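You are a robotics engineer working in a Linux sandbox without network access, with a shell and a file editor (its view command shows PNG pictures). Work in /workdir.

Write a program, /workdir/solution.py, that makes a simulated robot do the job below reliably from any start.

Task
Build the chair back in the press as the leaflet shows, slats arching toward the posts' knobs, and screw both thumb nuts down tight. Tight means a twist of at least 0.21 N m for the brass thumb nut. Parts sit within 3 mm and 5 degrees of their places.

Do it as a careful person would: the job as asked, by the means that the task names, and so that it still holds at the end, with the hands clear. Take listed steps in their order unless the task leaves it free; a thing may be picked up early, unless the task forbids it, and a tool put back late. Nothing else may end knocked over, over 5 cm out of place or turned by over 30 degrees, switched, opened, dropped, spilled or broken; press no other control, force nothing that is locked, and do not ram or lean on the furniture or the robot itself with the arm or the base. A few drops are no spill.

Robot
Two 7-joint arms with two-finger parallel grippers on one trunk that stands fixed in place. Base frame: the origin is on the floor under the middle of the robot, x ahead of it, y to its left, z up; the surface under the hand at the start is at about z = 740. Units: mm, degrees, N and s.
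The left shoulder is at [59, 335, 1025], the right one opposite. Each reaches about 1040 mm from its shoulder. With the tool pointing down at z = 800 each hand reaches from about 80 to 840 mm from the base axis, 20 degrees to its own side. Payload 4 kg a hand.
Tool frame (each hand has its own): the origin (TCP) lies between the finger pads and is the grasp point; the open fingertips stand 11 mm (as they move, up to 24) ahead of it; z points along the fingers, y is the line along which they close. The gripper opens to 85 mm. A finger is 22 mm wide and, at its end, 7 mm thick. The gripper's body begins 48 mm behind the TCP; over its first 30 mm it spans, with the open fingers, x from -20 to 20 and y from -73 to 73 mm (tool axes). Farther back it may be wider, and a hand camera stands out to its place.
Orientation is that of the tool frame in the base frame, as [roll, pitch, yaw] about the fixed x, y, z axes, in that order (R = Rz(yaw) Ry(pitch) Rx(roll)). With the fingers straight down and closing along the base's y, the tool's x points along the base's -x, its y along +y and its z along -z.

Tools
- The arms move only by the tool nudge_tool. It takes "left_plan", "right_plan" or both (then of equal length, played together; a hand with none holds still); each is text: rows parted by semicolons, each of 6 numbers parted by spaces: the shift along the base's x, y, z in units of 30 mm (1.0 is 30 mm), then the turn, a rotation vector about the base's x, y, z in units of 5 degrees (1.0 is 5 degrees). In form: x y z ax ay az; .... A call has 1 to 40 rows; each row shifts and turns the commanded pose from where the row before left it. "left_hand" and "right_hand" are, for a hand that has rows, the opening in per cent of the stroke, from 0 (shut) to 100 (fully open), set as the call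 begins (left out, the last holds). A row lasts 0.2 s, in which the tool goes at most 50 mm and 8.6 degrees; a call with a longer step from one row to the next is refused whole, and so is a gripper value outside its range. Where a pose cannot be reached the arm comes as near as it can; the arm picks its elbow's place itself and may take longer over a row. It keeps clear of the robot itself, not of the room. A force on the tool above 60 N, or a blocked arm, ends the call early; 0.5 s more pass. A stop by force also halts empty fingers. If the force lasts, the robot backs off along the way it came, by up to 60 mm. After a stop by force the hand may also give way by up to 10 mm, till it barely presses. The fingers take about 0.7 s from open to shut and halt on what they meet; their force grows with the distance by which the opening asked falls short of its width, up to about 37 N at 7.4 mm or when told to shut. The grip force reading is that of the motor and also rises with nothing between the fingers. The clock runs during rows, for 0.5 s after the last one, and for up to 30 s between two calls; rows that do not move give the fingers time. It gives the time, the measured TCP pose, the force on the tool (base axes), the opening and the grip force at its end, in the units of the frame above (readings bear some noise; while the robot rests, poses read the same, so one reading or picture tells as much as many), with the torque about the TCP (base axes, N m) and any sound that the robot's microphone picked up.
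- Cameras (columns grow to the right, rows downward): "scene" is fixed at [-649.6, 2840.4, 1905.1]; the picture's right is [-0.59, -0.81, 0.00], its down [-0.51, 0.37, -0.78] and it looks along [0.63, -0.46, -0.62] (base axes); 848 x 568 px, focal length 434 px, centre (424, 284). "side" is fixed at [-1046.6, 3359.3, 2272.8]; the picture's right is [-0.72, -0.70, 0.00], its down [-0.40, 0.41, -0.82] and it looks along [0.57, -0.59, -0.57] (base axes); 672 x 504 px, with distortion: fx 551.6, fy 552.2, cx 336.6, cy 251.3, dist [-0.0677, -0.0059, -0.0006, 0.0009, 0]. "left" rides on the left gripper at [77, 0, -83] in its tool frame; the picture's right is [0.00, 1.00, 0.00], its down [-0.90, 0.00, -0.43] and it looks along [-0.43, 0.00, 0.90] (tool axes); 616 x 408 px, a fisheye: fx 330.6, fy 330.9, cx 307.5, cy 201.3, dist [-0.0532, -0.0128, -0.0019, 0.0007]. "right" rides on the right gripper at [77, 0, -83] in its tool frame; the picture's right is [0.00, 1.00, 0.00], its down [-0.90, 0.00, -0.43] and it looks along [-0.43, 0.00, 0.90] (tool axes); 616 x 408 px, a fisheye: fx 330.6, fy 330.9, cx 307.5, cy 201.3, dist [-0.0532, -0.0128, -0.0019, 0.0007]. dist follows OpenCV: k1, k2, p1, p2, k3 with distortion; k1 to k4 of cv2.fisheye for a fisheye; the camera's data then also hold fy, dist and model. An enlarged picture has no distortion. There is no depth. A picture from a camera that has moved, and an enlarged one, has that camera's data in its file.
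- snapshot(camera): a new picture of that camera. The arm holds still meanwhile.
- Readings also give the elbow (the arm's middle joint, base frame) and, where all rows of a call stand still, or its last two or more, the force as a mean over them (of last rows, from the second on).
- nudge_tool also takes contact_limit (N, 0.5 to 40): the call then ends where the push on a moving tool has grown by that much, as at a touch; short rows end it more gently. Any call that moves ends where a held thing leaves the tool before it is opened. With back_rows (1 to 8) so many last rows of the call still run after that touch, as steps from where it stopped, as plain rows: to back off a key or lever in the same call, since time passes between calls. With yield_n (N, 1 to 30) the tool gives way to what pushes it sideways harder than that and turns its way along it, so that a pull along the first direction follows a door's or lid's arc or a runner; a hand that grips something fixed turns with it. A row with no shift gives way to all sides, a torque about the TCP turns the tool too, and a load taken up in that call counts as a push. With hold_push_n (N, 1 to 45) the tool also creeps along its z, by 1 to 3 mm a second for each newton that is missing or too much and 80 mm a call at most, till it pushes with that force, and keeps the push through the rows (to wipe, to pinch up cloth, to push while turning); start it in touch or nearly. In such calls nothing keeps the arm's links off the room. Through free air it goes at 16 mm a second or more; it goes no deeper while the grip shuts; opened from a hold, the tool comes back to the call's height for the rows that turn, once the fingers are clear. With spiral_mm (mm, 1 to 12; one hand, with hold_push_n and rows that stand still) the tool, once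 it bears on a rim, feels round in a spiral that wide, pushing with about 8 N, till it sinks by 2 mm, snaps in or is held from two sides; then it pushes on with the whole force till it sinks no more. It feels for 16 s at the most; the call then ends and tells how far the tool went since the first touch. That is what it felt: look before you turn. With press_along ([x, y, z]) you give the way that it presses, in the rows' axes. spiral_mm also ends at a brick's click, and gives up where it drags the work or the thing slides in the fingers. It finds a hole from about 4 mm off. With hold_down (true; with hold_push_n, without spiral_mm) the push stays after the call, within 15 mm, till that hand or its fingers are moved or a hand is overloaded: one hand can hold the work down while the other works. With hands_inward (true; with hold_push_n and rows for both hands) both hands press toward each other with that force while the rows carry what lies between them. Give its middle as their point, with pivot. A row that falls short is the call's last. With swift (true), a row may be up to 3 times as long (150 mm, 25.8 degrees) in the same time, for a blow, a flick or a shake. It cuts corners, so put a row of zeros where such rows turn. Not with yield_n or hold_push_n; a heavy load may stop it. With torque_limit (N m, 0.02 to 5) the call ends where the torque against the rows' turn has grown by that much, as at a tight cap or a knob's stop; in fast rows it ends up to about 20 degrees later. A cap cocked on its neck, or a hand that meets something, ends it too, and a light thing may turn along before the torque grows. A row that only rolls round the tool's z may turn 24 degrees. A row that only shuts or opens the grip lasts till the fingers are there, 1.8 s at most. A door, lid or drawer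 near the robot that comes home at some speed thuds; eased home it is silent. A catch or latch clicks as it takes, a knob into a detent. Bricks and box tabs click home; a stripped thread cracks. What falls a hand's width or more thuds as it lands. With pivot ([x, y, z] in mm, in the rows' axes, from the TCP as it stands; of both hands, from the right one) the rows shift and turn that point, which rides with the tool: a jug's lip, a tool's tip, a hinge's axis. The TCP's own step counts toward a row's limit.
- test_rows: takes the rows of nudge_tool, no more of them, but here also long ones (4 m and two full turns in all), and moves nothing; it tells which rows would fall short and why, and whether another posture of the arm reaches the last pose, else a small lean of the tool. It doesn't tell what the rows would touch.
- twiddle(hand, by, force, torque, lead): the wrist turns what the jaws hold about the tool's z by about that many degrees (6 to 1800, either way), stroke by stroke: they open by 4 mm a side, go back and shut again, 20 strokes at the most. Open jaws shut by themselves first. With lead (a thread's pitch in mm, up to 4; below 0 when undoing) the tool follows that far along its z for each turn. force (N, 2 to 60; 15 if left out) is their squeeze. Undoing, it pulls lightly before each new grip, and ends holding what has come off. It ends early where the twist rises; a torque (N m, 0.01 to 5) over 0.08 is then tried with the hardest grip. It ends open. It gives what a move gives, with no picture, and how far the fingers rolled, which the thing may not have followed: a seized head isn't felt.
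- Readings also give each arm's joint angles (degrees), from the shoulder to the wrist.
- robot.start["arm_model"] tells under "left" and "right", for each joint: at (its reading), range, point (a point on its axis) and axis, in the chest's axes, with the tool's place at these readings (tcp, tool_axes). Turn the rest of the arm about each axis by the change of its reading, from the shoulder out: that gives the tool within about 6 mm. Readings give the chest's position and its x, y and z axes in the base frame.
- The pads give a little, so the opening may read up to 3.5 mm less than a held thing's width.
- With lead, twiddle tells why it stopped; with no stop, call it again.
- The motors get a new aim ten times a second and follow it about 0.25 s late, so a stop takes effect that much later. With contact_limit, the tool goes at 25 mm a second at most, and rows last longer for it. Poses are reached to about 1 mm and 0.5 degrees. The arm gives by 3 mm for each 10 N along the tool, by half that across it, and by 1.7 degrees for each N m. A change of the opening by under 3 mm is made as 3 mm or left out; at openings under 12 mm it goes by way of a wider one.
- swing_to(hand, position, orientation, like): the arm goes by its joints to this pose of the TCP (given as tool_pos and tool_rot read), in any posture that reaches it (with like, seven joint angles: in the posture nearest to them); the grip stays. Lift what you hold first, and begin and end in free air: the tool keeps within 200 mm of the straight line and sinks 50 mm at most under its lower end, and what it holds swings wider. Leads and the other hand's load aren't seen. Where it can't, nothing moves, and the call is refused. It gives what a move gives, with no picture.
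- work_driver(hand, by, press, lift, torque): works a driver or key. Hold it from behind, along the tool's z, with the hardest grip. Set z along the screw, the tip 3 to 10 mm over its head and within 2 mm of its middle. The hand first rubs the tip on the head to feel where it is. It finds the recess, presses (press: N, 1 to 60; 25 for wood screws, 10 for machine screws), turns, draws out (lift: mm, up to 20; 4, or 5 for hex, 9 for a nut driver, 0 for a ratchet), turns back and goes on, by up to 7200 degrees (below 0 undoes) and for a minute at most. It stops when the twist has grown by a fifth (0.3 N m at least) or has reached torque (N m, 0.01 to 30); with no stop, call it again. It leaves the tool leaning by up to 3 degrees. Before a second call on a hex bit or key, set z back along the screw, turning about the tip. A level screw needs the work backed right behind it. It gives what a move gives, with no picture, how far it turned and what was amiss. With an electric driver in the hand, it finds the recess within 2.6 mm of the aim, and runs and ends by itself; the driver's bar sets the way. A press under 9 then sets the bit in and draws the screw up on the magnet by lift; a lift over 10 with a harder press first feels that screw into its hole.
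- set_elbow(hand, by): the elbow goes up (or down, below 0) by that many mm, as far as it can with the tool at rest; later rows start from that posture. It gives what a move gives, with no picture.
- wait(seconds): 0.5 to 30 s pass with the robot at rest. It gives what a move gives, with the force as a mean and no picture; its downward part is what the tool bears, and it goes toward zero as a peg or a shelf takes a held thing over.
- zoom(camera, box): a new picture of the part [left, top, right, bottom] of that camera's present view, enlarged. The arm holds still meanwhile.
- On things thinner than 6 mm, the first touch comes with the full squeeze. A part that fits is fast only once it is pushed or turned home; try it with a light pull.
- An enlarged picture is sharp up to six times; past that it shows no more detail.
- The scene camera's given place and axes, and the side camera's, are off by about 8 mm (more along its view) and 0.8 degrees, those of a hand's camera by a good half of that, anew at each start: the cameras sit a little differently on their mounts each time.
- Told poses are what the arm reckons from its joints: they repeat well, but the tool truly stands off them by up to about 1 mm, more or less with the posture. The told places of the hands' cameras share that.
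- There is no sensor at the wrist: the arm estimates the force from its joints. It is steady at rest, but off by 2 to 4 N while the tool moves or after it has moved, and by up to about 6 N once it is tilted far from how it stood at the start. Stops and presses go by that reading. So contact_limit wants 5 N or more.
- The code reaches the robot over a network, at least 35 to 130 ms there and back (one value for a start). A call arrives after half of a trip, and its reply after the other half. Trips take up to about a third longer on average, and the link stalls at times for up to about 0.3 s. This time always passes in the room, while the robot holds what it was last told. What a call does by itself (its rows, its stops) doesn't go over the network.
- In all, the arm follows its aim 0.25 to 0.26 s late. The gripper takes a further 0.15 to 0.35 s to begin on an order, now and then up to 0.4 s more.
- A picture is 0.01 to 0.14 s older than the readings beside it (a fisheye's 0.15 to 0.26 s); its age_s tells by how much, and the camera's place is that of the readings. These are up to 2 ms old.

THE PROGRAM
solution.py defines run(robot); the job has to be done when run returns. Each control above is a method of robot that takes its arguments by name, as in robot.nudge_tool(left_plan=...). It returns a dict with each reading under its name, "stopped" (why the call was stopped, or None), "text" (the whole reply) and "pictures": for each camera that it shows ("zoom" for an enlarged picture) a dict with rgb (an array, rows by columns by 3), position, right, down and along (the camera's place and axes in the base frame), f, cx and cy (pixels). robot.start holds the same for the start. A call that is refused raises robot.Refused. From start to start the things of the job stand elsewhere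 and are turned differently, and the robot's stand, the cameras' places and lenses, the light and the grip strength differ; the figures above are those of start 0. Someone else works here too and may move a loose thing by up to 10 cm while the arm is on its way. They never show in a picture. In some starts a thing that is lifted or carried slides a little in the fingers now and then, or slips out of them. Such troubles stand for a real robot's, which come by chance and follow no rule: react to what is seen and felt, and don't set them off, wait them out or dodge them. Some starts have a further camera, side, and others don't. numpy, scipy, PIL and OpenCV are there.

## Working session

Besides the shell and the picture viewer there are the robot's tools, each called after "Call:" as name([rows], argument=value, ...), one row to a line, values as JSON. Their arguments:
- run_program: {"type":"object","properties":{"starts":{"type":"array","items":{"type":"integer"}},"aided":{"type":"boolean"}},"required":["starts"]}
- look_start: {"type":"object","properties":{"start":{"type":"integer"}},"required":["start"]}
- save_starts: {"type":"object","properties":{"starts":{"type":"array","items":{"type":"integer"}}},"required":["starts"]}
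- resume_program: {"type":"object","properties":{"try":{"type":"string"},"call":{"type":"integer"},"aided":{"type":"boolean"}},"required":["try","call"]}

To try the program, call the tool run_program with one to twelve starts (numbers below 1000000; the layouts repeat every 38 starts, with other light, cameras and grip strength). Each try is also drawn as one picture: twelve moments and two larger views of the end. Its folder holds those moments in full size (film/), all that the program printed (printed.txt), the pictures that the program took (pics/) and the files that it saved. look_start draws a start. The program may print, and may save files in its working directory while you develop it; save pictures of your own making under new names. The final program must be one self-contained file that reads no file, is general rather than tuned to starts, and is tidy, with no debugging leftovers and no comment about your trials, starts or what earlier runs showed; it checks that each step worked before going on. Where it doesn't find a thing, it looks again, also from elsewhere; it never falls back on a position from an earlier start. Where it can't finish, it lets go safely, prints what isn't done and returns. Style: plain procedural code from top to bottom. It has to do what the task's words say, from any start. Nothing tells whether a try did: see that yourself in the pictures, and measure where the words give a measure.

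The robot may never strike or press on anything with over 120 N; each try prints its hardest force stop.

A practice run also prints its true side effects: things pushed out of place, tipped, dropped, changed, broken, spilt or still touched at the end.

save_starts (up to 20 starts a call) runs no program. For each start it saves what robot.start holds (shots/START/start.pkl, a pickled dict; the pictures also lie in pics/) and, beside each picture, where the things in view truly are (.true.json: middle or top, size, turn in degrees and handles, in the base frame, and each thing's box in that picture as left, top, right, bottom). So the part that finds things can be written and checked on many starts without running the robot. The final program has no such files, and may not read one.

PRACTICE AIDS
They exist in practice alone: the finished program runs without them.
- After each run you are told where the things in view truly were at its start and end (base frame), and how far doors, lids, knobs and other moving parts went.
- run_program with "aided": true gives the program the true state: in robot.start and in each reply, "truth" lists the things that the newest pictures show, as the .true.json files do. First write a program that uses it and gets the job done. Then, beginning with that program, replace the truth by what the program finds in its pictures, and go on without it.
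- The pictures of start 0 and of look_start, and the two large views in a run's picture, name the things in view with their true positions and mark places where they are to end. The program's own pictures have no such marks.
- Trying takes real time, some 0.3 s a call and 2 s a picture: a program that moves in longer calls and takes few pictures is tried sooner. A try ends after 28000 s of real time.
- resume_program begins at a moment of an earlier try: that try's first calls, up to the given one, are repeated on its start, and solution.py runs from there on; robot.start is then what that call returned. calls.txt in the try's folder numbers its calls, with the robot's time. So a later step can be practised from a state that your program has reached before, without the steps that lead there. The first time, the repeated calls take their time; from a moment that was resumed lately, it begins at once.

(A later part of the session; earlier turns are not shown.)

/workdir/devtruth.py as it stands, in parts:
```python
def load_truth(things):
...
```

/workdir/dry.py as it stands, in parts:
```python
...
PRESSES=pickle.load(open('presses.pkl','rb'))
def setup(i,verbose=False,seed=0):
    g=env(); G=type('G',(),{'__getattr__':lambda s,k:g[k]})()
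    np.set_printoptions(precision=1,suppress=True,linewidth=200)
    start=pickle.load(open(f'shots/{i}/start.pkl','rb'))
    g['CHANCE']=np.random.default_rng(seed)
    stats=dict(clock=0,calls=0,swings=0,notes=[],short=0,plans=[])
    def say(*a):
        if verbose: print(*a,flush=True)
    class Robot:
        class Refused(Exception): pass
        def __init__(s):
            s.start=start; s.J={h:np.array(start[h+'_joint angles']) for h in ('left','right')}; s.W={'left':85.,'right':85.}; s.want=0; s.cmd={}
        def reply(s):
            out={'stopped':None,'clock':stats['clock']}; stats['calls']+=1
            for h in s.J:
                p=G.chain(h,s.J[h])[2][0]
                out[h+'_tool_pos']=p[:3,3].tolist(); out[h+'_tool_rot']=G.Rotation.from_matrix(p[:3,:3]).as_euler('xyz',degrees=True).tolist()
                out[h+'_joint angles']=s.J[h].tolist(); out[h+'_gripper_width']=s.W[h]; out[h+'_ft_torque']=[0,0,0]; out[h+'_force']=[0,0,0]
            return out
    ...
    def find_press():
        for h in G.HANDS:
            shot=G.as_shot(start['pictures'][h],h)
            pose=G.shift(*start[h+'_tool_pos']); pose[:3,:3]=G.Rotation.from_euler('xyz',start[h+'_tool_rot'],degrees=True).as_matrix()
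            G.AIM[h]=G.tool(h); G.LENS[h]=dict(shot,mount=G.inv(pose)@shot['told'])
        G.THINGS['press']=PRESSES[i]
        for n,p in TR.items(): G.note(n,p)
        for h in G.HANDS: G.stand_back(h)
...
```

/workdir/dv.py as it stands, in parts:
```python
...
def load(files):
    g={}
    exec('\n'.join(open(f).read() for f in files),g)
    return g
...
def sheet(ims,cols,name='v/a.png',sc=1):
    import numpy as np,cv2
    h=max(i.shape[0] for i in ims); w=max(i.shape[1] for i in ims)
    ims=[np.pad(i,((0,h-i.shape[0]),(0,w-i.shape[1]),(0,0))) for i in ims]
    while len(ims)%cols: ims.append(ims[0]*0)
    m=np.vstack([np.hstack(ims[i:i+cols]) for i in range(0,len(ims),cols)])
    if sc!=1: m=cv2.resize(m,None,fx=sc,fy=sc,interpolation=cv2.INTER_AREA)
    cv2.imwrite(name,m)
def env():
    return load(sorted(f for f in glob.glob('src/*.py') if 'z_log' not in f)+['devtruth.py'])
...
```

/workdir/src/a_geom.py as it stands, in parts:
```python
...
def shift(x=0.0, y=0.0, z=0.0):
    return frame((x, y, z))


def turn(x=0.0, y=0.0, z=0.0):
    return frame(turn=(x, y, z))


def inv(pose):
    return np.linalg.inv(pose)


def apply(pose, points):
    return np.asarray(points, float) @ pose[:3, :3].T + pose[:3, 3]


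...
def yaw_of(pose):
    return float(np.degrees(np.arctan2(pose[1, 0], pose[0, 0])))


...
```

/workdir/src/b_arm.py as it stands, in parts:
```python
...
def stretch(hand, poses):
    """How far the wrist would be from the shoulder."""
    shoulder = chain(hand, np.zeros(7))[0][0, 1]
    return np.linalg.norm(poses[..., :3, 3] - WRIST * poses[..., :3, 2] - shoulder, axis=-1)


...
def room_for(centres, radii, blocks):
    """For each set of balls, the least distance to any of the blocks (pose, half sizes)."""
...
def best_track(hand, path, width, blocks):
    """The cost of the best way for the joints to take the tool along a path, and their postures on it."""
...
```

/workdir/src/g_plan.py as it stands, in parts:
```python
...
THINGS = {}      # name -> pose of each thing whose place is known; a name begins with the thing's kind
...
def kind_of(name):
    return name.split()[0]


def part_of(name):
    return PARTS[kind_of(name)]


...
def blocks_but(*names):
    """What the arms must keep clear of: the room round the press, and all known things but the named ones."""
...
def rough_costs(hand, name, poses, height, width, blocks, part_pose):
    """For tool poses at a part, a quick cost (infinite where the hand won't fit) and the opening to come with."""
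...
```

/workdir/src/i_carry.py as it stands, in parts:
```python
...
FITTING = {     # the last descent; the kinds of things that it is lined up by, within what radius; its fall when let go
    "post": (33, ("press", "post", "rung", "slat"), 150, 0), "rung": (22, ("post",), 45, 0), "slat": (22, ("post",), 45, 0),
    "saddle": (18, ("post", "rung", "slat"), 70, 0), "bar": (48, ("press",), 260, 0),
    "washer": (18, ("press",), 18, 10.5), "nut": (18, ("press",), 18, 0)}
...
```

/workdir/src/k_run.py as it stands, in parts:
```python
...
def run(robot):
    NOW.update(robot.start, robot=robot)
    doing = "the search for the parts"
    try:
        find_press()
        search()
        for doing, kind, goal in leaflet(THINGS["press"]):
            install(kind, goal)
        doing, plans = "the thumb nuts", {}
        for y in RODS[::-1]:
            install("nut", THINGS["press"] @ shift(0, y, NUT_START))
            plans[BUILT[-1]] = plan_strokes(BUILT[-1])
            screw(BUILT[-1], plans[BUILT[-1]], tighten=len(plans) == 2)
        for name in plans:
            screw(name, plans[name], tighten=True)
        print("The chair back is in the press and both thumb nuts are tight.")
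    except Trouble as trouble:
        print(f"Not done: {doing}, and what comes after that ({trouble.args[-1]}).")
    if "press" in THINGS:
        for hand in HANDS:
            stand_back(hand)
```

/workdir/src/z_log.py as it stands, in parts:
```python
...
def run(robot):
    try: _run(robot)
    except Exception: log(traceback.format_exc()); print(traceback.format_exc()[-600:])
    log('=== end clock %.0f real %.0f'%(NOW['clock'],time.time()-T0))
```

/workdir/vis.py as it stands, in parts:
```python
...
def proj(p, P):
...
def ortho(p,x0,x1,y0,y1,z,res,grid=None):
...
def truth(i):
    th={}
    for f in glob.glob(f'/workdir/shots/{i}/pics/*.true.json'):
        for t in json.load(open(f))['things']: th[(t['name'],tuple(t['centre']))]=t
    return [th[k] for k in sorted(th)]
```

```bash
cd /workdir && sed -e 's/Not done: //; s/, and what comes after that//' /tmp/dall.txt | cut -c1-260
```

```text
0 px604 py11 ['the washers (found no free way for the washer).'] cpu 109 clock 346 sw 87 short 0 pol2 rul1 rul0 rul0 sll2 sll1 sll3 pol1 sal3 sal3 sal3 sar4 bal1 {'nolook': 2, 'put:found no free way for the saddle': 2, 'search saddle 1': 2, 'take:found no free
1 px799 py-42 ['the lower post (found no way to take a post to its place).'] cpu 10 clock 4 sw 2 short 0  {'take:found no way to take a post to its place': 5}
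2 px702 py8 ['the slats (found no free way for the slat).'] cpu 28 clock 175 sw 42 short 0 por5 rul2 rul1 rul1 sll3 slr5 {'take:found no free way for the slat': 5}
3 px699 py10 ['the slats (found no free way for the slat).'] cpu 24 clock 162 sw 39 short 0 pol3 rul1 rul1 rul1 sll2 sll4 {'take:found no free way for the slat': 5}
4 px753 py-43 ['the saddles (found no way to take a saddle to its place).'] cpu 40 clock 269 sw 70 short 0 por5 rul2 rul2 rul2 sll4 sll5 sll10 por6 sar7 {'take:found no way to take a saddle to its place': 5}
5 px712 py-36 OK cpu 46 clock 759 sw 105 short 0 por3 rul1 rul1 rul1 sll2 sll4 sll6 por5 sar5 sar3 bar5 war6 war1 nul2 l30/30/90 nur1 r30/60/120 
6 px650 py-43 OK cpu 47 clock 716 sw 90 short 0 por2 rul2 rul1 rul1 sll2 sll4 slr6 pol1 sar3 sar2 bal3 war5 war1 nul3 l15/30/120 nur1 r0/60/180 
7 px748 py7 OK cpu 41 clock 777 sw 97 short 0 por6 rul1 rul1 rul1 sll2 sll4 sll6 por7 sal4 sar4 bar9 war5 war2 nul2 l30/30/90 nur3 r30/60/90 
8 px609 py-91 ['the saddles (found no way to take a saddle to its place).'] cpu 30 clock 243 sw 59 short 0 por2 rul2 rul1 rul1 sll2 sll3 slr3 por1 sar2 {'take:found no way to take a saddle to its place': 5}
9 px654 py-39 OK cpu 45 clock 741 sw 93 short 0 por2 rul2 rul1 rul1 sll2 sll3 slr6 por4 sar2 sar2 bal5 war5 war1 nur3 l15/30/120 nur2 r15/60/120 
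10 px650 py14 OK cpu 44 clock 732 sw 94 short 0 pol4 rul1 rul1 rul1 sll2 sll2 sll4 pol2 sal2 sar3 bar3 wal5 war2 nul3 l15/30/120 nur2 r15/60/120 
11 px754 py8 OK cpu 38 clock 783 sw 94 short 0 pol6 rul1 rul1 rul1 sll3 sll4 sll8 por7 sal3 sar4 bar13 wal6 war2 nul2 l30/30/90 nur2 r30/60/90 
12 px649 py-39 OK cpu 63 clock 759 sw 106 short 0 por3 por2 rul2 rul1 rul1 sll2 sll4 sll6 por3 sar2 sar2 bar2 war5 war1 nur3 l15/30/120 nur2 r0/60/180 {'put:found no free way for the post': 1, 'search post 0': 1}
13 px604 py-45 OK cpu 65 clock 734 sw 101 short 0 por3 por2 rul2 rul1 rul1 sll1 sll2 sll3 pol1 sar3 sar1 bar1 war4 war1 nur3 l0/30/180 nur3 r0/90/180 {'put:found no free way for the post': 1, 'search post 0': 1}
14 px701 py8 OK cpu 46 clock 745 sw 93 short 0 por3 rul2 rul1 rul1 sll3 slr4 sll9 por4 sal3 sar2 bar5 war5 war1 nul2 l30/60/120 nur2 r15/60/120 
15 px753 py-38 ['the slats (found no way to take a slat to its place).'] cpu 21 clock 174 sw 40 short 0 por8 rul1 rul1 rul2 sll4 sll7 {'take:found no way to take a slat to its place': 5}
16 px596 py-35 OK cpu 48 clock 714 sw 99 short 0 pol2 rul1 rul0 rul0 sll2 sll2 sll3 pol1 sar3 sar1 bar1 war3 war1 nur3 l0/30/180 nur2 r0/90/180 
17 px603 py-39 ['the thumb nuts (found no way to take a nut to its place).'] cpu 48 clock 501 sw 90 short 0 por2 rul2 rul1 rul2 sll1 sll2 slr4 por1 sar3 sar2 bar1 war4 war1 nur3 l0/0/180 {'take:found no way to take a nut to its place': 5}
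18 px755 py-93 OK cpu 52 clock 783 sw 96 short 0 por5 rul2 rul2 rul2 sll6 slr7 slr6 por6 sar6 sar3 bar9 war5 war1 nur3 l30/30/90 nur1 r30/30/90 
19 px601 py10 ['the washers (found no free way for the washer).'] cpu 76 clock 388 sw 87 short 0 por2 rul2 rul1 rul0 sll2 sll1 sll2 pol1 sal2 sar2 bal1 wal5 wal4 wal4 wal4 wal4 {'put:found no free way for the washer': 5, 'search washer 0': 4, 'nolook': 1}
20 px749 py9 OK cpu 43 clock 790 sw 106 short 0 pol5 rul1 rul1 rul1 sll3 sll4 sll8 pol7 sar10 sar6 bal8 wal6 war2 nul3 l30/30/90 nur2 r30/60/90 
21 px705 py7 ['the saddles (found no way to take a saddle to its place).'] cpu 29 clock 251 sw 63 short 0 pol4 rul1 rul0 rul1 sll2 sll3 sll5 por4 sar5 {'take:found no way to take a saddle to its place': 5}
22 px602 py11 OK cpu 44 clock 709 sw 95 short 0 pol2 rul1 rul0 rul1 sll2 sll1 sll2 pol1 sal2 sar3 bar4 wal3 war2 nul3 l0/60/180 nur2 r0/90/180 
23 px745 py-100 ['the slats (found no way to take a slat to its place).'] cpu 22 clock 163 sw 39 short 0 por4 rul2 rul2 rul2 slr6 slr6 {'take:found no way to take a slat to its place': 5}
24 px599 py5 OK cpu 55 clock 705 sw 98 short 0 pol2 rul1 rul0 rul0 sll2 sll1 sll2 pol1 sal3 sar2 bar2 war5 war1 nul3 l0/60/180 nur2 r0/90/180 {'take:found no free way for the washer': 1}
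25 px705 py13 ['the saddles (found no way to take a saddle to its place).'] cpu 24 clock 240 sw 55 short 0 pol3 rul1 rul1 rul1 sll2 sll4 slr6 por4 sal2 {'take:found no way to take a saddle to its place': 5}
26 px702 py10 ['the bar (found no way to take a bar to its place).'] cpu 27 clock 266 sw 61 short 0 pol3 rul1 rul1 rul1 sll2 sll4 slr7 pol2 sal3 sar2 {'take:found no way to take a bar to its place': 5}
27 px701 py-41 OK cpu 47 clock 764 sw 99 short 0 por3 rul2 rul1 rul1 sll3 sll4 sll6 por4 sal3 sar3 bar5 war4 war1 nur3 l30/30/90 nur2 r15/60/120 
28 px701 py7 OK cpu 50 clock 745 sw 98 short 0 por3 rul2 rul1 rul1 sll2 sll3 slr7 por5 sal4 sar3 bar4 war5 war2 nul3 l30/60/120 nur2 r15/60/120 
29 px604 py-42 OK cpu 53 clock 711 sw 97 short 0 por2 rul2 rul1 rul1 sll2 sll2 sll4 pol1 sal3 sar2 bal1 war3 war1 nur3 l0/30/180 nur3 r0/90/180 
30 px648 py-42 OK cpu 46 clock 729 sw 96 short 0 por2 rul2 rul1 rul1 sll3 sll4 slr5 por2 sar4 sar1 bal3 war5 war1 nur3 l15/30/120 nur3 r0/60/180 
31 px601 py6 ['the washers (found no free way for the washer).'] cpu 37 clock 299 sw 75 short 0 pol2 rul1 rul0 rul1 sll2 sll2 sll2 pol1 sar3 sar2 bal2 {'take:found no free way for the washer': 5}
32 px651 py-40 OK cpu 60 clock 736 sw 102 short 0 por2 rul2 rul1 rul1 sll2 slr4 slr4 por2 sar3 sar2 bar2 war5 war1 nur3 l15/30/120 nur2 r0/60/180 
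33 px700 py-95 ['the thumb nuts (found no way to take a nut to its place).'] cpu 44 clock 551 sw 92 short 0 por3 rul2 rul1 rul1 slr4 slr4 slr7 por3 sar4 sar2 bar5 war4 war1 nur3 l30/30/90 {'take:found no way to take a nut to its place': 5}
34 px701 py6 ['the slats (found no free way for the slat).'] cpu 34 clock 137 sw 34 short 0 pol3 rul1 rul1 rul1 sll3 {'take:found no free way for the slat': 5}
35 px698 py11 OK cpu 49 clock 767 sw 98 short 0 por5 rul2 rul1 rul2 sll3 sll3 sll6 por4 sal4 sar6 bal5 wal5 war3 nul3 l30/60/120 nur2 r15/60/120 
36 px651 py8 ['the washers (found no free way for the washer).'] cpu 124 clock 295 sw 73 short 0 pol2 rul1 rul0 rul1 sll2 sll2 sll3 pol2 sal2 sar2 bal2 {'take:found no free way for the washer': 5}
37 px704 py8 OK cpu 44 clock 741 sw 95 short 0 por4 rul2 rul0 rul1 sll2 sll3 sll7 por4 sal3 sar4 bar4 wal6 war2 nul3 l30/60/120 nur1 r15/60/120 
```

```bash
cd /workdir && cat > why.py <<'E'
from dry import *
def why(g,G,name,goal,drop):
    thing,blocks=G.part_of(name),G.blocks_but(name)
    P=G.THINGS['press']; print(' ',name,'at',G.apply(G.inv(P),G.THINGS[name][:3,3]).round(),'yaw %.0f'%G.yaw_of(G.THINGS[name]),'goal',G.apply(G.inv(P),goal[:3,3]).round())
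    for hand in G.HANDS:
        rows={}
        for grasp,width,cost in thing['grasps']:
            res=''
            for base,h,path in ((G.THINGS[name],G.LIFT,G.pick_path),(goal,drop,G.place_path)):
                poses=base@thing['alike']@grasp
                reach=np.array([G.stretch(hand,p) for p in (poses,G.shift(z=h)@poses,poses@G.shift(z=-70))])
                ok=(reach.min(axis=0)>262)&(reach.max(axis=0)<729)&(poses[:,2,2]<-.2)
                c,w=G.rough_costs(hand,name,poses,h,width,blocks,base)
                if not ok.any(): res+='r'
                elif not np.isfinite(c.min()): res+='h'
                elif not any(np.isfinite(G.best_track(hand,path(poses[k],h),w[k],blocks)[0]) for k in np.argsort(c)[:6] if np.isfinite(c[k])): res+='t'
                else: res+='+'
            t=(grasp@G.turn(x=180)); pitch=np.degrees(np.arctan2(-grasp[2,0]*-1,-grasp[2,2]))
            key=(width,round(G.yaw_of(t))%360,tuple(np.round(grasp[:3,3]/30)[:1]) if name[:3] in('pos','bar') else ())
            rows.setdefault(key,{}).setdefault(round(pitch),[]).append(res)
        for key,r in rows.items():
            print('   ',hand[0],key[:2],[int(k) for k in key[2]],' '.join('%d:%s'%(p,max(v,key=lambda s:s.count('+'))) for p,v in r.items()))
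for a in sys.argv[1:]:
    i=int(a); g,G,R,stats,TR=setup(i); R.start=R.reply(); g['print']=lambda *a:None
    _take=G.take
    def take(kind,goal):
        try: return _take(kind,goal)
        except G.Trouble as e:
            if 'no way to take' in e.args[-1]:
                print(i,PRESSES[i][:2,3].round())
                for n in G.NAMES:
                    if G.kind_of(n)==kind and n not in G.BUILT: why(g,G,n,goal,G.FITTING[kind][0]+25)
                raise SystemExit
            raise
    g['take']=take
    try: G.run(R)
    except SystemExit: pass
E
python3 why.py 4 8 21 25 17 > /tmp/w0.txt & python3 why.py 15 23 26 33 > /tmp/w1.txt; wait; cat /tmp/w0.txt /tmp/w1.txt
```

```text
4 [753. -43.]
  saddle 1 at [ 122. -418.   12.] yaw -132 goal [  -0. -115.  194.]
    r (50, 0) [] -20:rr -10:rr 0:rr 10:rr 20:rr 30:rr 40:r+ 50:hh 60:hh
    r (28, 90) [] -20:r+ -10:r+ 0:rr 10:r+ 20:r+ 30:h+ 40:h+ 50:h+ 60:h+
    l (50, 0) [] -20:rr -10:rr 0:rr 10:rr 20:rr 30:rr 40:rr 50:rr 60:rr
    l (28, 90) [] -20:rr -10:rr 0:rr 10:rr 20:rr 30:rr 40:r+ 50:r+ 60:r+
8 [609. -91.]
  saddle 1 at [ 148. -407.   12.] yaw -99 goal [   0. -115.  194.]
    r (50, 0) [] -20:h+ -10:h+ 0:h+ 10:h+ 20:h+ 30:r+ 40:r+ 50:r+ 60:rt
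    r (28, 90) [] -20:h+ -10:h+ 0:h+ 10:h+ 20:h+ 30:h+ 40:h+ 50:h+ 60:h+
    l (50, 0) [] -20:rr -10:rr 0:rr 10:rr 20:rr 30:r+ 40:r+ 50:r+ 60:r+
    l (28, 90) [] -20:rr -10:rr 0:rr 10:rr 20:rr 30:r+ 40:r+ 50:r+ 60:r+
21 [705.   7.]
  saddle 1 at [  71. -268.   12.] yaw 29 goal [   0. -115.  194.]
    r (50, 0) [] -20:h+ -10:h+ 0:rr 10:h+ 20:h+ 30:h+ 40:h+ 50:hh 60:hh
    r (28, 90) [] -20:h+ -10:h+ 0:rr 10:h+ 20:h+ 30:h+ 40:h+ 50:h+ 60:h+
    l (50, 0) [] -20:rr -10:rr 0:rr 10:rr 20:rr 30:rr 40:r+ 50:r+ 60:r+
    l (28, 90) [] -20:rr -10:rr 0:rr 10:rr 20:rr 30:r+ 40:r+ 50:h+ 60:h+
25 [705.  13.]
  saddle 1 at [  54. -292.   12.] yaw -20 goal [   0. -115.  194.]
    r (50, 0) [] -20:h+ -10:h+ 0:hr 10:h+ 20:h+ 30:h+ 40:h+ 50:hh 60:hh
    r (28, 90) [] -20:h+ -10:h+ 0:hr 10:h+ 20:h+ 30:h+ 40:h+ 50:h+ 60:h+
    l (50, 0) [] -20:rr -10:rr 0:rr 10:rr 20:rr 30:rr 40:r+ 50:h+ 60:h+
    l (28, 90) [] -20:rr -10:rr 0:rr 10:rr 20:rr 30:r+ 40:r+ 50:r+ 60:r+
17 [603. -39.]
  nut 1 at [  30. -289.    8.] yaw -134 goal [   0. -240.  243.]
    r (31, 15) [] 0:h+ 10:h+ 20:h+ 30:h+ 40:h+ 50:h+ 60:h+
    l (31, 15) [] 0:rr 10:rr 20:rr 30:hh 40:h+ 50:h+ 60:h+
15 [753. -38.]
  slat 0 at [-236.  372.   78.] yaw -111 goal [  -0. -145.  111.]
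    r (6, 0) [] -30:+h -20:rr -10:rr 0:rr 10:rr 20:rr 30:rr 40:rr 50:rr 60:rr
    r (6, 180) [] -30:rr -20:rr -10:rr 0:rr 10:rr 20:rr 30:+h 40:+h 50:+h 60:+h
    r (25, 90) [] -55:rr -45:rr -35:rr -25:rr -15:rr -5:rr 5:rr 15:r+ 25:r+ 35:r+ 45:r+ 55:r+ 65:rt
    r (25, 270) [] -55:r+ -45:r+ -35:r+ -25:r+ -15:r+ -5:rr 5:rr 15:rr 25:rr 35:rr 45:rr 55:rr 65:rr
    l (6, 0) [] -30:+r -20:+r -10:+r 0:+r 10:+r 20:+r 30:+r 40:hr 50:hr 60:hr
    l (6, 180) [] -30:hr -20:+r -10:+r 0:+r 10:+r 20:+r 30:+r 40:+r 50:+r 60:+r
    l (25, 90) [] -55:rr -45:rr -35:tr -25:+r -15:+r -5:+r 5:+r 15:+r 25:+r 35:+r 45:t+ 55:r+ 65:r+
    l (25, 270) [] -55:r+ -45:t+ -35:+r -25:+r -15:+r -5:+r 5:+r 15:+r 25:+r 35:tr 45:rr 55:rr 65:rr
23 [ 745. -100.]
  slat 0 at [-178.  379.   78.] yaw -112 goal [   0. -145.  111.]
    r (6, 0) [] -30:+r -20:+r -10:rr 0:rr 10:rr 20:rr 30:rr 40:rr 50:rr 60:rr
    r (6, 180) [] -30:rr -20:rr -10:rr 0:rr 10:rr 20:+r 30:+r 40:+r 50:+r 60:+r
    r (25, 90) [] -55:rr -45:rr -35:rr -25:rr -15:rr -5:rr 5:r+ 15:r+ 25:r+ 35:r+ 45:r+ 55:r+ 65:rt
    r (25, 270) [] -55:r+ -45:r+ -35:r+ -25:r+ -15:r+ -5:r+ 5:rr 15:rr 25:rr 35:rr 45:rr 55:rr 65:rr
    l (6, 0) [] -30:+r -20:+r -10:+r 0:+r 10:+r 20:+r 30:+r 40:hr 50:hr 60:hr
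    l (6, 180) [] -30:hr -20:+r -10:+r 0:+r 10:+r 20:+r 30:+r 40:+r 50:+r 60:+r
    l (25, 90) [] -55:rr -45:rr -35:rr -25:tr -15:+r -5:+r 5:+r 15:+r 25:+r 35:+r 45:+r 55:r+ 65:r+
    l (25, 270) [] -55:r+ -45:+r -35:+r -25:+r -15:+r -5:+r 5:+r 15:+r 25:tr 35:rr 45:rr 55:rr 65:rr
26 [702.  10.]
  bar at [-64. -24.  10.] yaw -91 goal [ -0.  -0. 216.]
    r (30, 0) [0] -30:h+ -20:hr -10:hr 0:hr 10:hr 20:hr 30:h+ 40:h+ 50:h+ 60:hh 70:hh
    r (30, 0) [-1] 60:hh 70:hh -30:hr -20:hr -10:hr 0:hr 10:hr 20:hr
    r (30, 0) [-2] 20:hr 30:h+ 40:h+ 50:h+ 60:hh 70:hh
    r (30, 0) [2] -30:h+ -20:hr
    r (30, 0) [1] -20:hr -10:hr 0:hr 10:hr 20:hr 30:hr 40:h+ 50:h+ 60:hh 70:hh
    l (30, 0) [0] -30:h+ -20:hr -10:hr 0:hr 10:hr 20:hr 30:h+ 40:h+ 50:h+ 60:hh 70:hh
    l (30, 0) [-1] 60:hh 70:hh -30:hr -20:hr -10:hr 0:hr 10:hr 20:hr
    l (30, 0) [-2] 20:hr 30:h+ 40:h+ 50:h+ 60:hh 70:hh
    l (30, 0) [2] -30:h+ -20:hr
    l (30, 0) [1] -20:hr -10:hr 0:hr 10:hr 20:hr 30:hr 40:h+ 50:h+ 60:hh 70:hh
33 [700. -95.]
  nut 1 at [  31. -289.    8.] yaw 56 goal [   0. -240.  243.]
    r (31, 15) [] 0:hr 10:h+ 20:h+ 30:h+ 40:h+ 50:h+ 60:h+
    l (31, 15) [] 0:rr 10:rr 20:rr 30:rr 40:rr 50:rh 60:h+
```

```bash
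cd /workdir && cat > ov.py <<'E'
from dry import *
import vis,cv2
ims=[]
for i in map(int,sys.argv[1:]):
    s=pickle.load(open(f'shots/{i}/start.pkl','rb')); px,py=PRESSES[i][:2,3]
    im=vis.ortho(s['pictures']['right'],px-320,px+330,py-560,py+100,745,1.3)[...,::-1].copy()
    for x in range(-300,301,100):
        for y in range(-500,101,100):
            cv2.circle(im,(int((100-y)/1.3),int((330-x)/1.3)),2,(0,0,255),-1)
    cv2.putText(im,str(i),(5,20),0,.7,(0,255,255),2); ims.append(im)
sheet(ims,3)
E
python3 ov.py 4 8 21 25 17 26; python3 - <<'E'
from vis import *
for i in (0,4,8):
    print(i,[(t['name'][:22],t['centre'],t.get('size')) for t in truth(i) if not any(k in t['name'] for k in('rung','slat','nut','washer','saddle','chair post'))])
E
```

```text
0 [('press bar', [521.0, 27.0, 750.0], [520.0, 30.0, 20.0])]
4 [('press bar', [661.0, -56.0, 750.0], [520.0, 30.0, 20.0])]
8 [('parts block', [517.0, 296.0, 751.0], [125.0, 160.0, 22.0]), ('press bar', [509.0, -116.0, 750.0], [520.0, 30.0, 20.0])]
```

View /workdir/v/a.png

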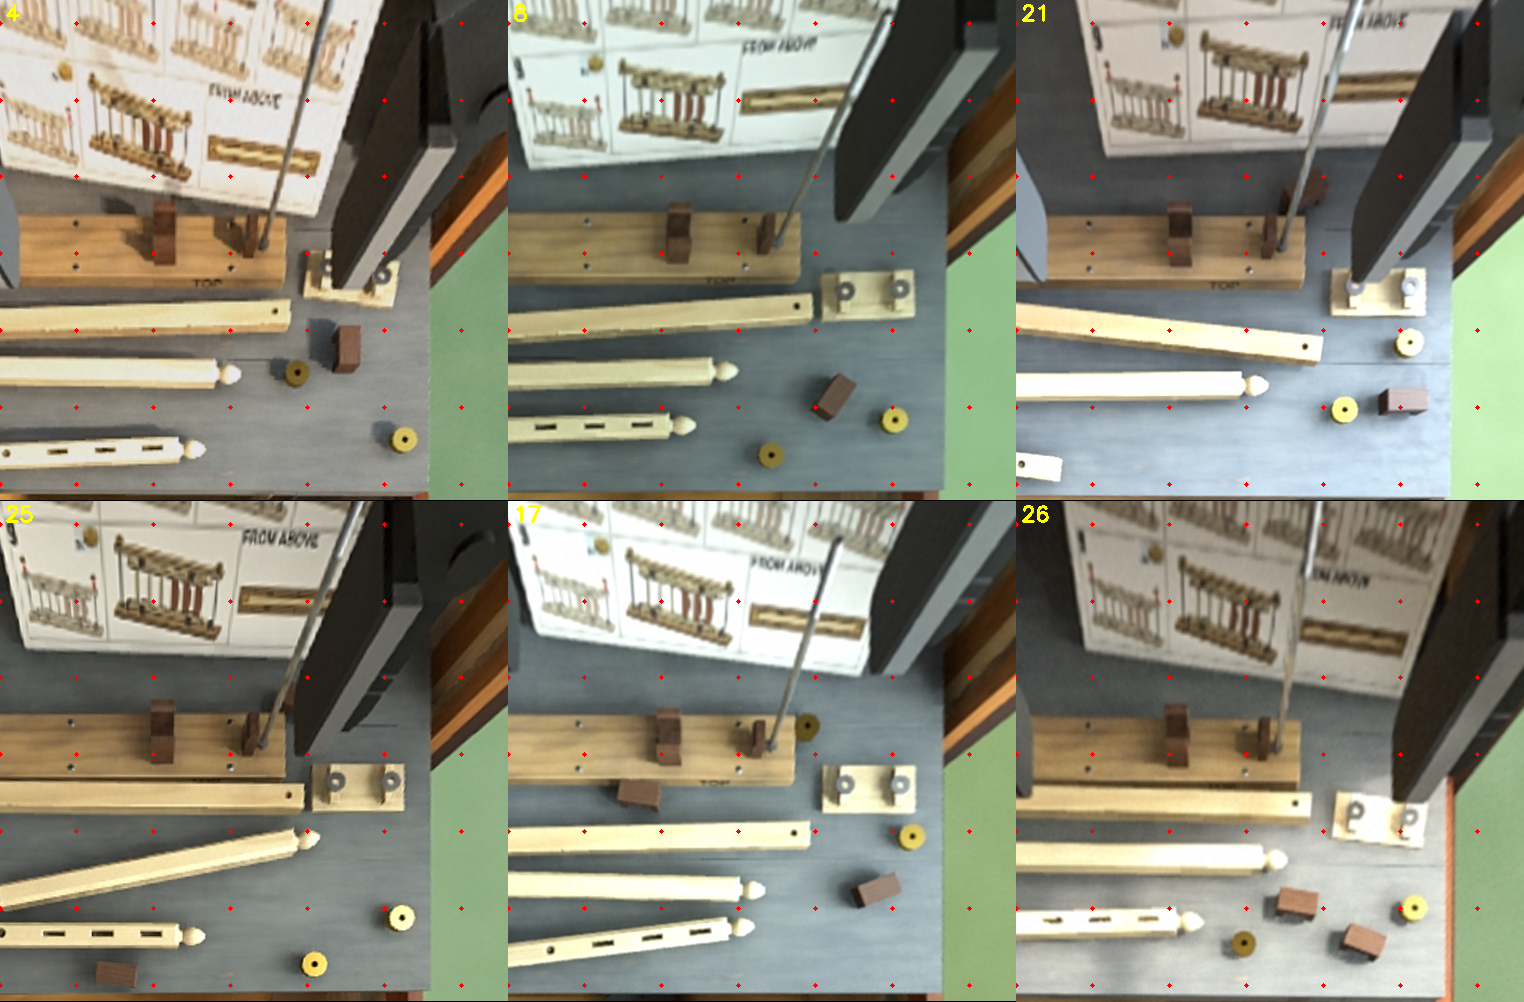

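```bash
cd /workdir && cat > gaps.py <<'E'
from dry import *
g=env(); G=type('G',(),{'__getattr__':lambda s,k:g[k]})()
for i in range(38):
    T=G.load_truth(truth(i)); P=PRESSES[i]; T['press']=P; out=[]
    T={k:v for k,v in T.items() if G.kind_of(k) not in('rung','slat','washer')}
    for n,p in T.items():
        if G.kind_of(n) in('press','rack','rest'): continue
        pts=G.apply(p,G.part_of(n)['points']); near=[]
        for m,q in T.items():
            if m!=n:
                d=G.room_for(pts[None],np.zeros(len(pts)),[(q@a,h) for a,h in G.part_of(m)['blocks']])[0]
                if d<(14 if n[:3] in('bar','pos') else 10): near.append('%s%.0f'%(m[:3],d))
        x,y,_=G.apply(G.inv(P),p[:3,3])
        if near or x>-10: out.append('%s(%d,%d)%s'%(n[:3],x,y,','.join(near)))
    print(i,'%d'%P[0,3],' '.join(out))
E
python3 gaps.py; python3 - <<'E'
import cv2,numpy as np
ims=[]
for i in (4,8,21,26):
    ims.append(cv2.imread(f'/workdir/shots/{i}/pics/000_scene.png'))
print([i.shape for i in ims])
cv2.imwrite('/workdir/v/a.png',np.vstack([np.hstack(ims[:2]),np.hstack(ims[2:])]))
E
```

```text
0 603 
1 799 
2 702 bar(-68,4)pre9
3 698 nut(34,-403)
4 753 sad(122,-418)
5 711 nut(69,-420)
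6 650 
7 747 nut(78,-301)
8 608 sad(147,-407)
9 654 
10 650 nut(32,-320) bar(-86,-34)pre5
11 753 
12 649 nut(53,-362) bar(-76,31)pre1
13 604 nut(26,-365)
14 701 
15 752 nut(50,-285)pre4
16 595 
17 603 nut(30,-289)pre4 sad(-58,-77)pre1
18 754 bar(-97,-23)pre12
19 600 
20 749 sad(29,-396)
21 705 sad(71,-267)pre8
22 602 
23 745 bar(-76,-16)pre11
24 598 bar(-76,-14)pre9
25 704 bar(-61,-36)pre3 sad(54,-291)pre7
26 702 bar(-64,-24)pre8
27 701 
28 700 nut(-56,-239)pre2
29 604 nut(47,-350)
30 647 nut(39,-418) nut(39,-308)
31 601 nut(88,-338)
32 650 nut(42,-403)
33 700 nut(31,-289)pre4 bar(-76,-27)pre10
34 701 nut(111,-413)
35 697 sad(51,-327)
36 651 nut(-56,-245)pre1
37 704 
[(568, 848, 3), (568, 848, 3), (568, 848, 3), (568, 848, 3)]
```

View /workdir/v/a.png

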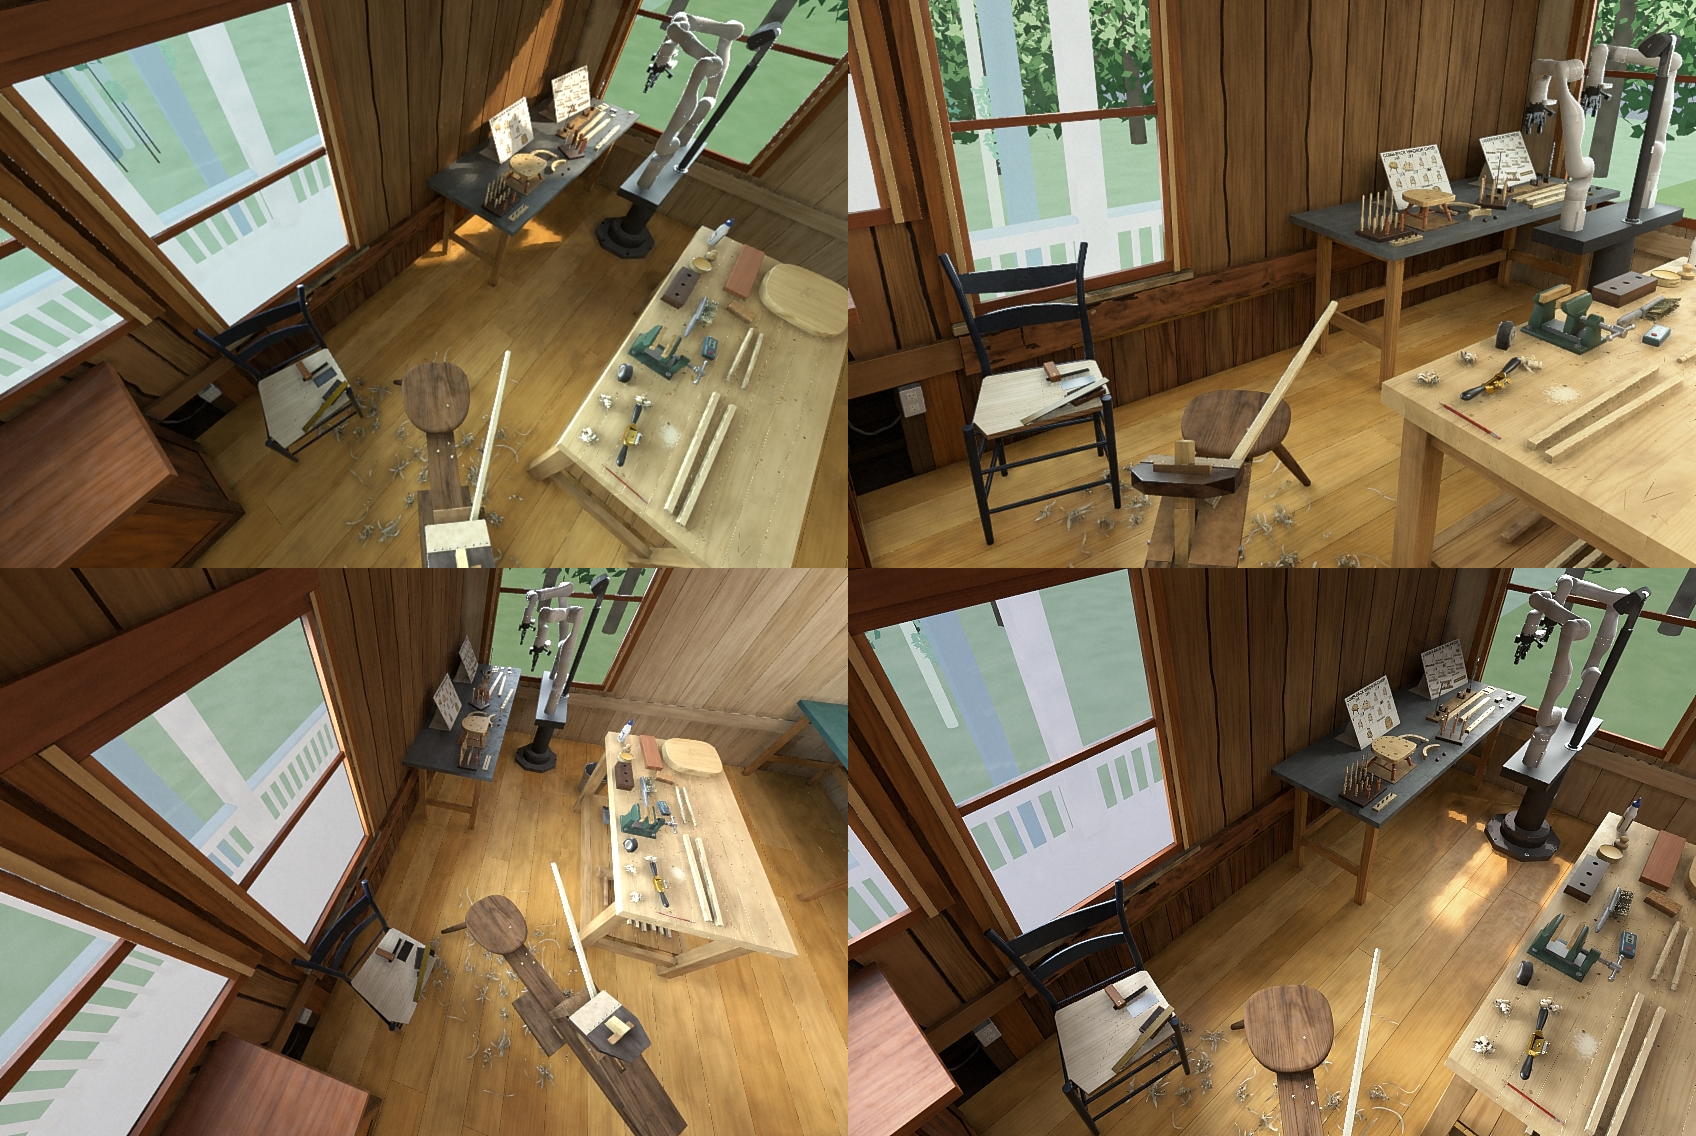

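```bash
cd /workdir && ls runs/028_start8/pics | head -40 | tr '\n' ' '; python3 - <<'E'
import cv2,glob,numpy as np
fs=[f for f in sorted(glob.glob('/workdir/runs/028_start8/pics/*.png')) if 'zoom' not in f][:6]
print(fs)
ims=[cv2.imread(f) for f in fs]; ims=[cv2.resize(i,(616,408)) for i in ims]
cv2.imwrite('/workdir/v/a.png',np.vstack([np.hstack(ims[:3]),np.hstack(ims[3:])]))
E
```

```text
000_left.json 000_left.png 000_right.json 000_right.png 000_scene.json 000_scene.png 000_side.json 000_side.png 001_zoom.json 001_zoom.png 002_zoom.json 002_zoom.png 003_zoom.json 003_zoom.png 004_zoom.json 004_zoom.png 007_right.json 007_right.png 008_zoom.json 008_zoom.png 012_right.json 012_right.png 013_zoom.json 013_zoom.png 016_left.json 016_left.png 017_zoom.json 017_zoom.png 021_left.json 021_left.png 022_zoom.json 022_zoom.png 025_left.json 025_left.png 026_zoom.json 026_zoom.png 027_zoom.json 027_zoom.png 029_zoom.json 029_zoom.png ['/workdir/runs/028_start8/pics/000_left.png', '/workdir/runs/028_start8/pics/000_right.png', '/workdir/runs/028_start8/pics/000_scene.png', '/workdir/runs/028_start8/pics/000_side.png', '/workdir/runs/028_start8/pics/007_right.png', '/workdir/runs/028_start8/pics/012_right.png']
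```

View /workdir/v/a.png

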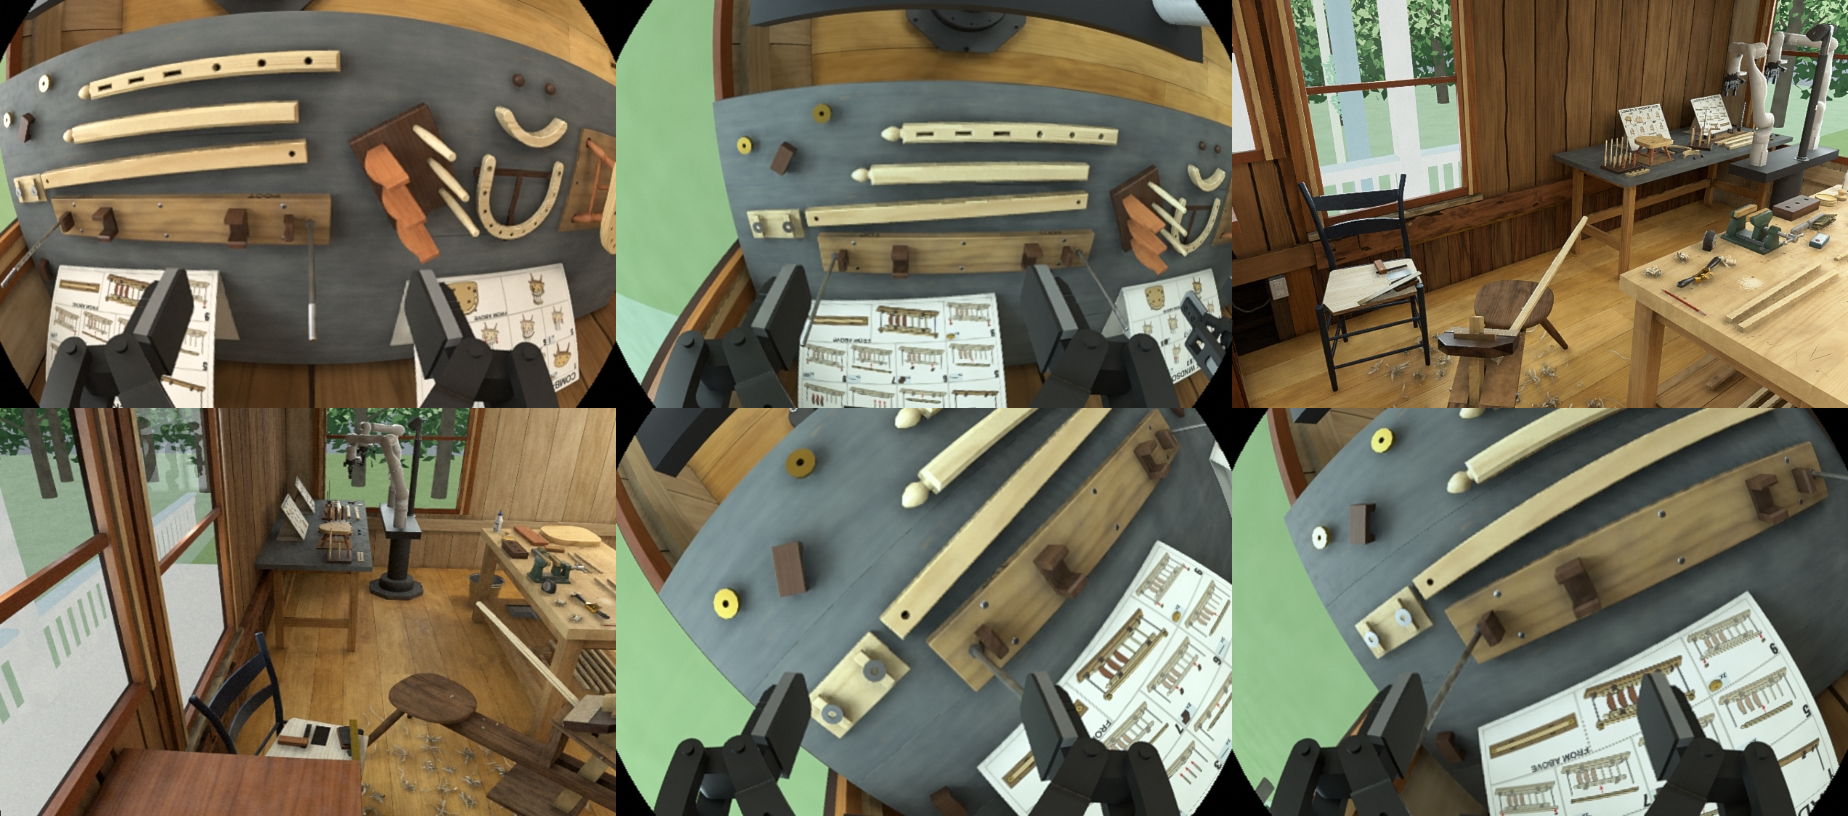

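```bash
cd /workdir && cat > lf.py <<'E'
from vis import *
from scipy.optimize import least_squares
d='runs/028_start8/pics/'
def cam(n):
    p=json.load(open(d+n+'.json')); p['position']=np.array(p['position']); return p
def pt(q,u,s):
    x,y,yaw,w,lean=q[:5]; c,sn=np.cos(np.radians(yaw)),np.sin(np.radians(yaw))
    lx,ly,lz=s*np.sin(np.radians(lean)),u*w/2,s*np.cos(np.radians(lean))
    return np.array([x+c*lx-sn*ly,y+sn*lx+c*ly,740+lz])
obs=[('000_left',1,(217,270)),('000_left',-1,(59,265)),('000_right',1,(379,294)),('007_right',1,(543,133)),('007_right',-1,(363,360)),('012_right',1,(517,185)),('012_right',-1,(248,320))]
edge=[('000_right',1,(380,407)),('012_right',1,(615,357)),('007_right',1,(615,172)),('000_left',1,(211,407)),('000_left',-1,(46,385)),('012_right',-1,(258,407)),('007_right',-1,(400,407))]
def res(q):
    return np.r_[np.ravel([proj(cam(n),pt(q,u,0))-p for n,u,p in obs]),np.ravel([proj(cam(n),pt(q,u,q[5+k]))-p for k,(n,u,p) in enumerate(edge)])]
r=least_squares(res,[720,-250,0,400,20]+[100]*len(edge)); print(r.x.round(1),r.fun.round(1))
q=r.x; ims=[]
for f in sorted(glob.glob(d+'*.json')):
    n=f.split('/')[-1][:-5]
    if 'zoom' in n or 'true' in n: continue
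    p=cam(n); im=cv2.imread(d+n+'.png')
    if p.get('model')!='fisheye':
        if 'scene' in n: sc=(n,p,im)
        continue
    uv=proj(p,np.array([pt(q,u,s) for u in(-1,1) for s in range(0,401,50)]))
    if ((uv[-2]>0)&(uv[-2]<(616,408))).all() or ((uv[6]>0)&(uv[6]<(616,408))).all():
        for u in uv: cv2.circle(im,(int(u[0]),int(u[1])),2,(0,0,255),-1)
        ims.append(im)
print(len(ims))
import dv
n,p,im=sc
for u in proj(p,np.array([pt(q,u,s) for u in(-1,1) for s in range(0,401,50)])): im[int(u[1]),int(u[0])]=(0,0,255)
ims=ims[:3]+[cv2.resize(im[100:236,560:765],(616,408),interpolation=cv2.INTER_CUBIC)]
dv.sheet(ims,2)
E
python3 lf.py
```

```text
[ 734.  -229.1    4.4  422.3   26.7  254.2  265.8  142.7  246.3  303.5
  140.4   87.4] [ 1.7  1.6  2.1  2.2 -1.2 -3.8 -0.1  0.5 -0.   0.8 -1.5 -1.7 -0.1 -0.4
 10.6 -0.8 -5.7  1.6 -1.1  1.7 -0.1 -0.  -3.4 -0.1 -1.   0.1  1.1 -1. ]
3
```

View /workdir/v/a.png

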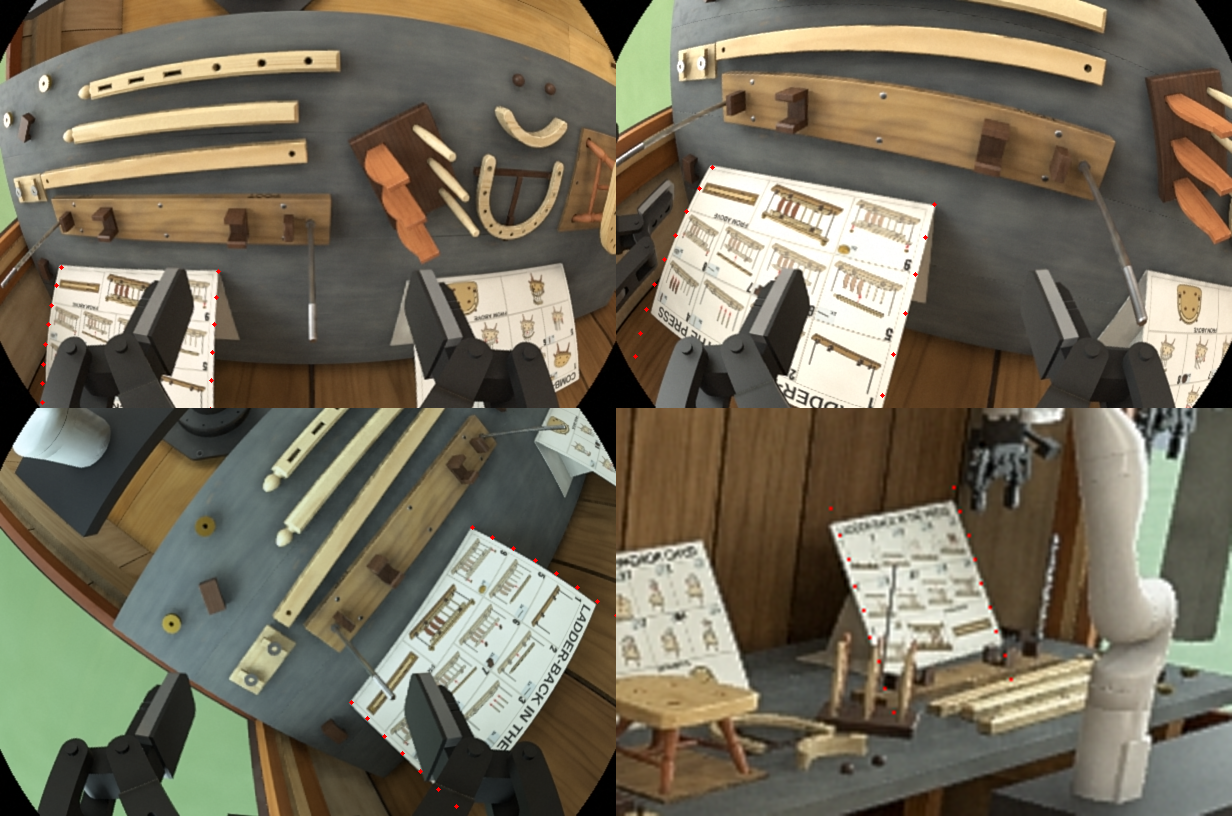

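```bash
cd /workdir && cat > lf2.py <<'E'
from dry import *
import cv2,vis
ims=[]
for i in range(0,38):
    s=pickle.load(open(f'shots/{i}/start.pkl','rb')); px,py=PRESSES[i][:2,3]
    a=vis.ortho(s['pictures']['right'],px-50,px+300,py-500,py+150,740,3.5)[...,::-1].copy()
    b=vis.ortho(s['pictures']['left'],px-50,px+300,py+150,py+900,740,3.5)[...,::-1].copy()
    im=np.hstack([b,a])
    for x in range(0,301,100):
        for y in range(-500,901,100):
            cv2.circle(im,(int((900-y)/3.5),int((300-x)/3.5)),1,(0,0,255) if y else (255,0,0),-1)
    cv2.putText(im,str(i),(5,95),0,.6,(0,255,255),2); ims.append(im)
sheet(ims,4)
E
python3 lf2.py
```

```text
(no output)
```

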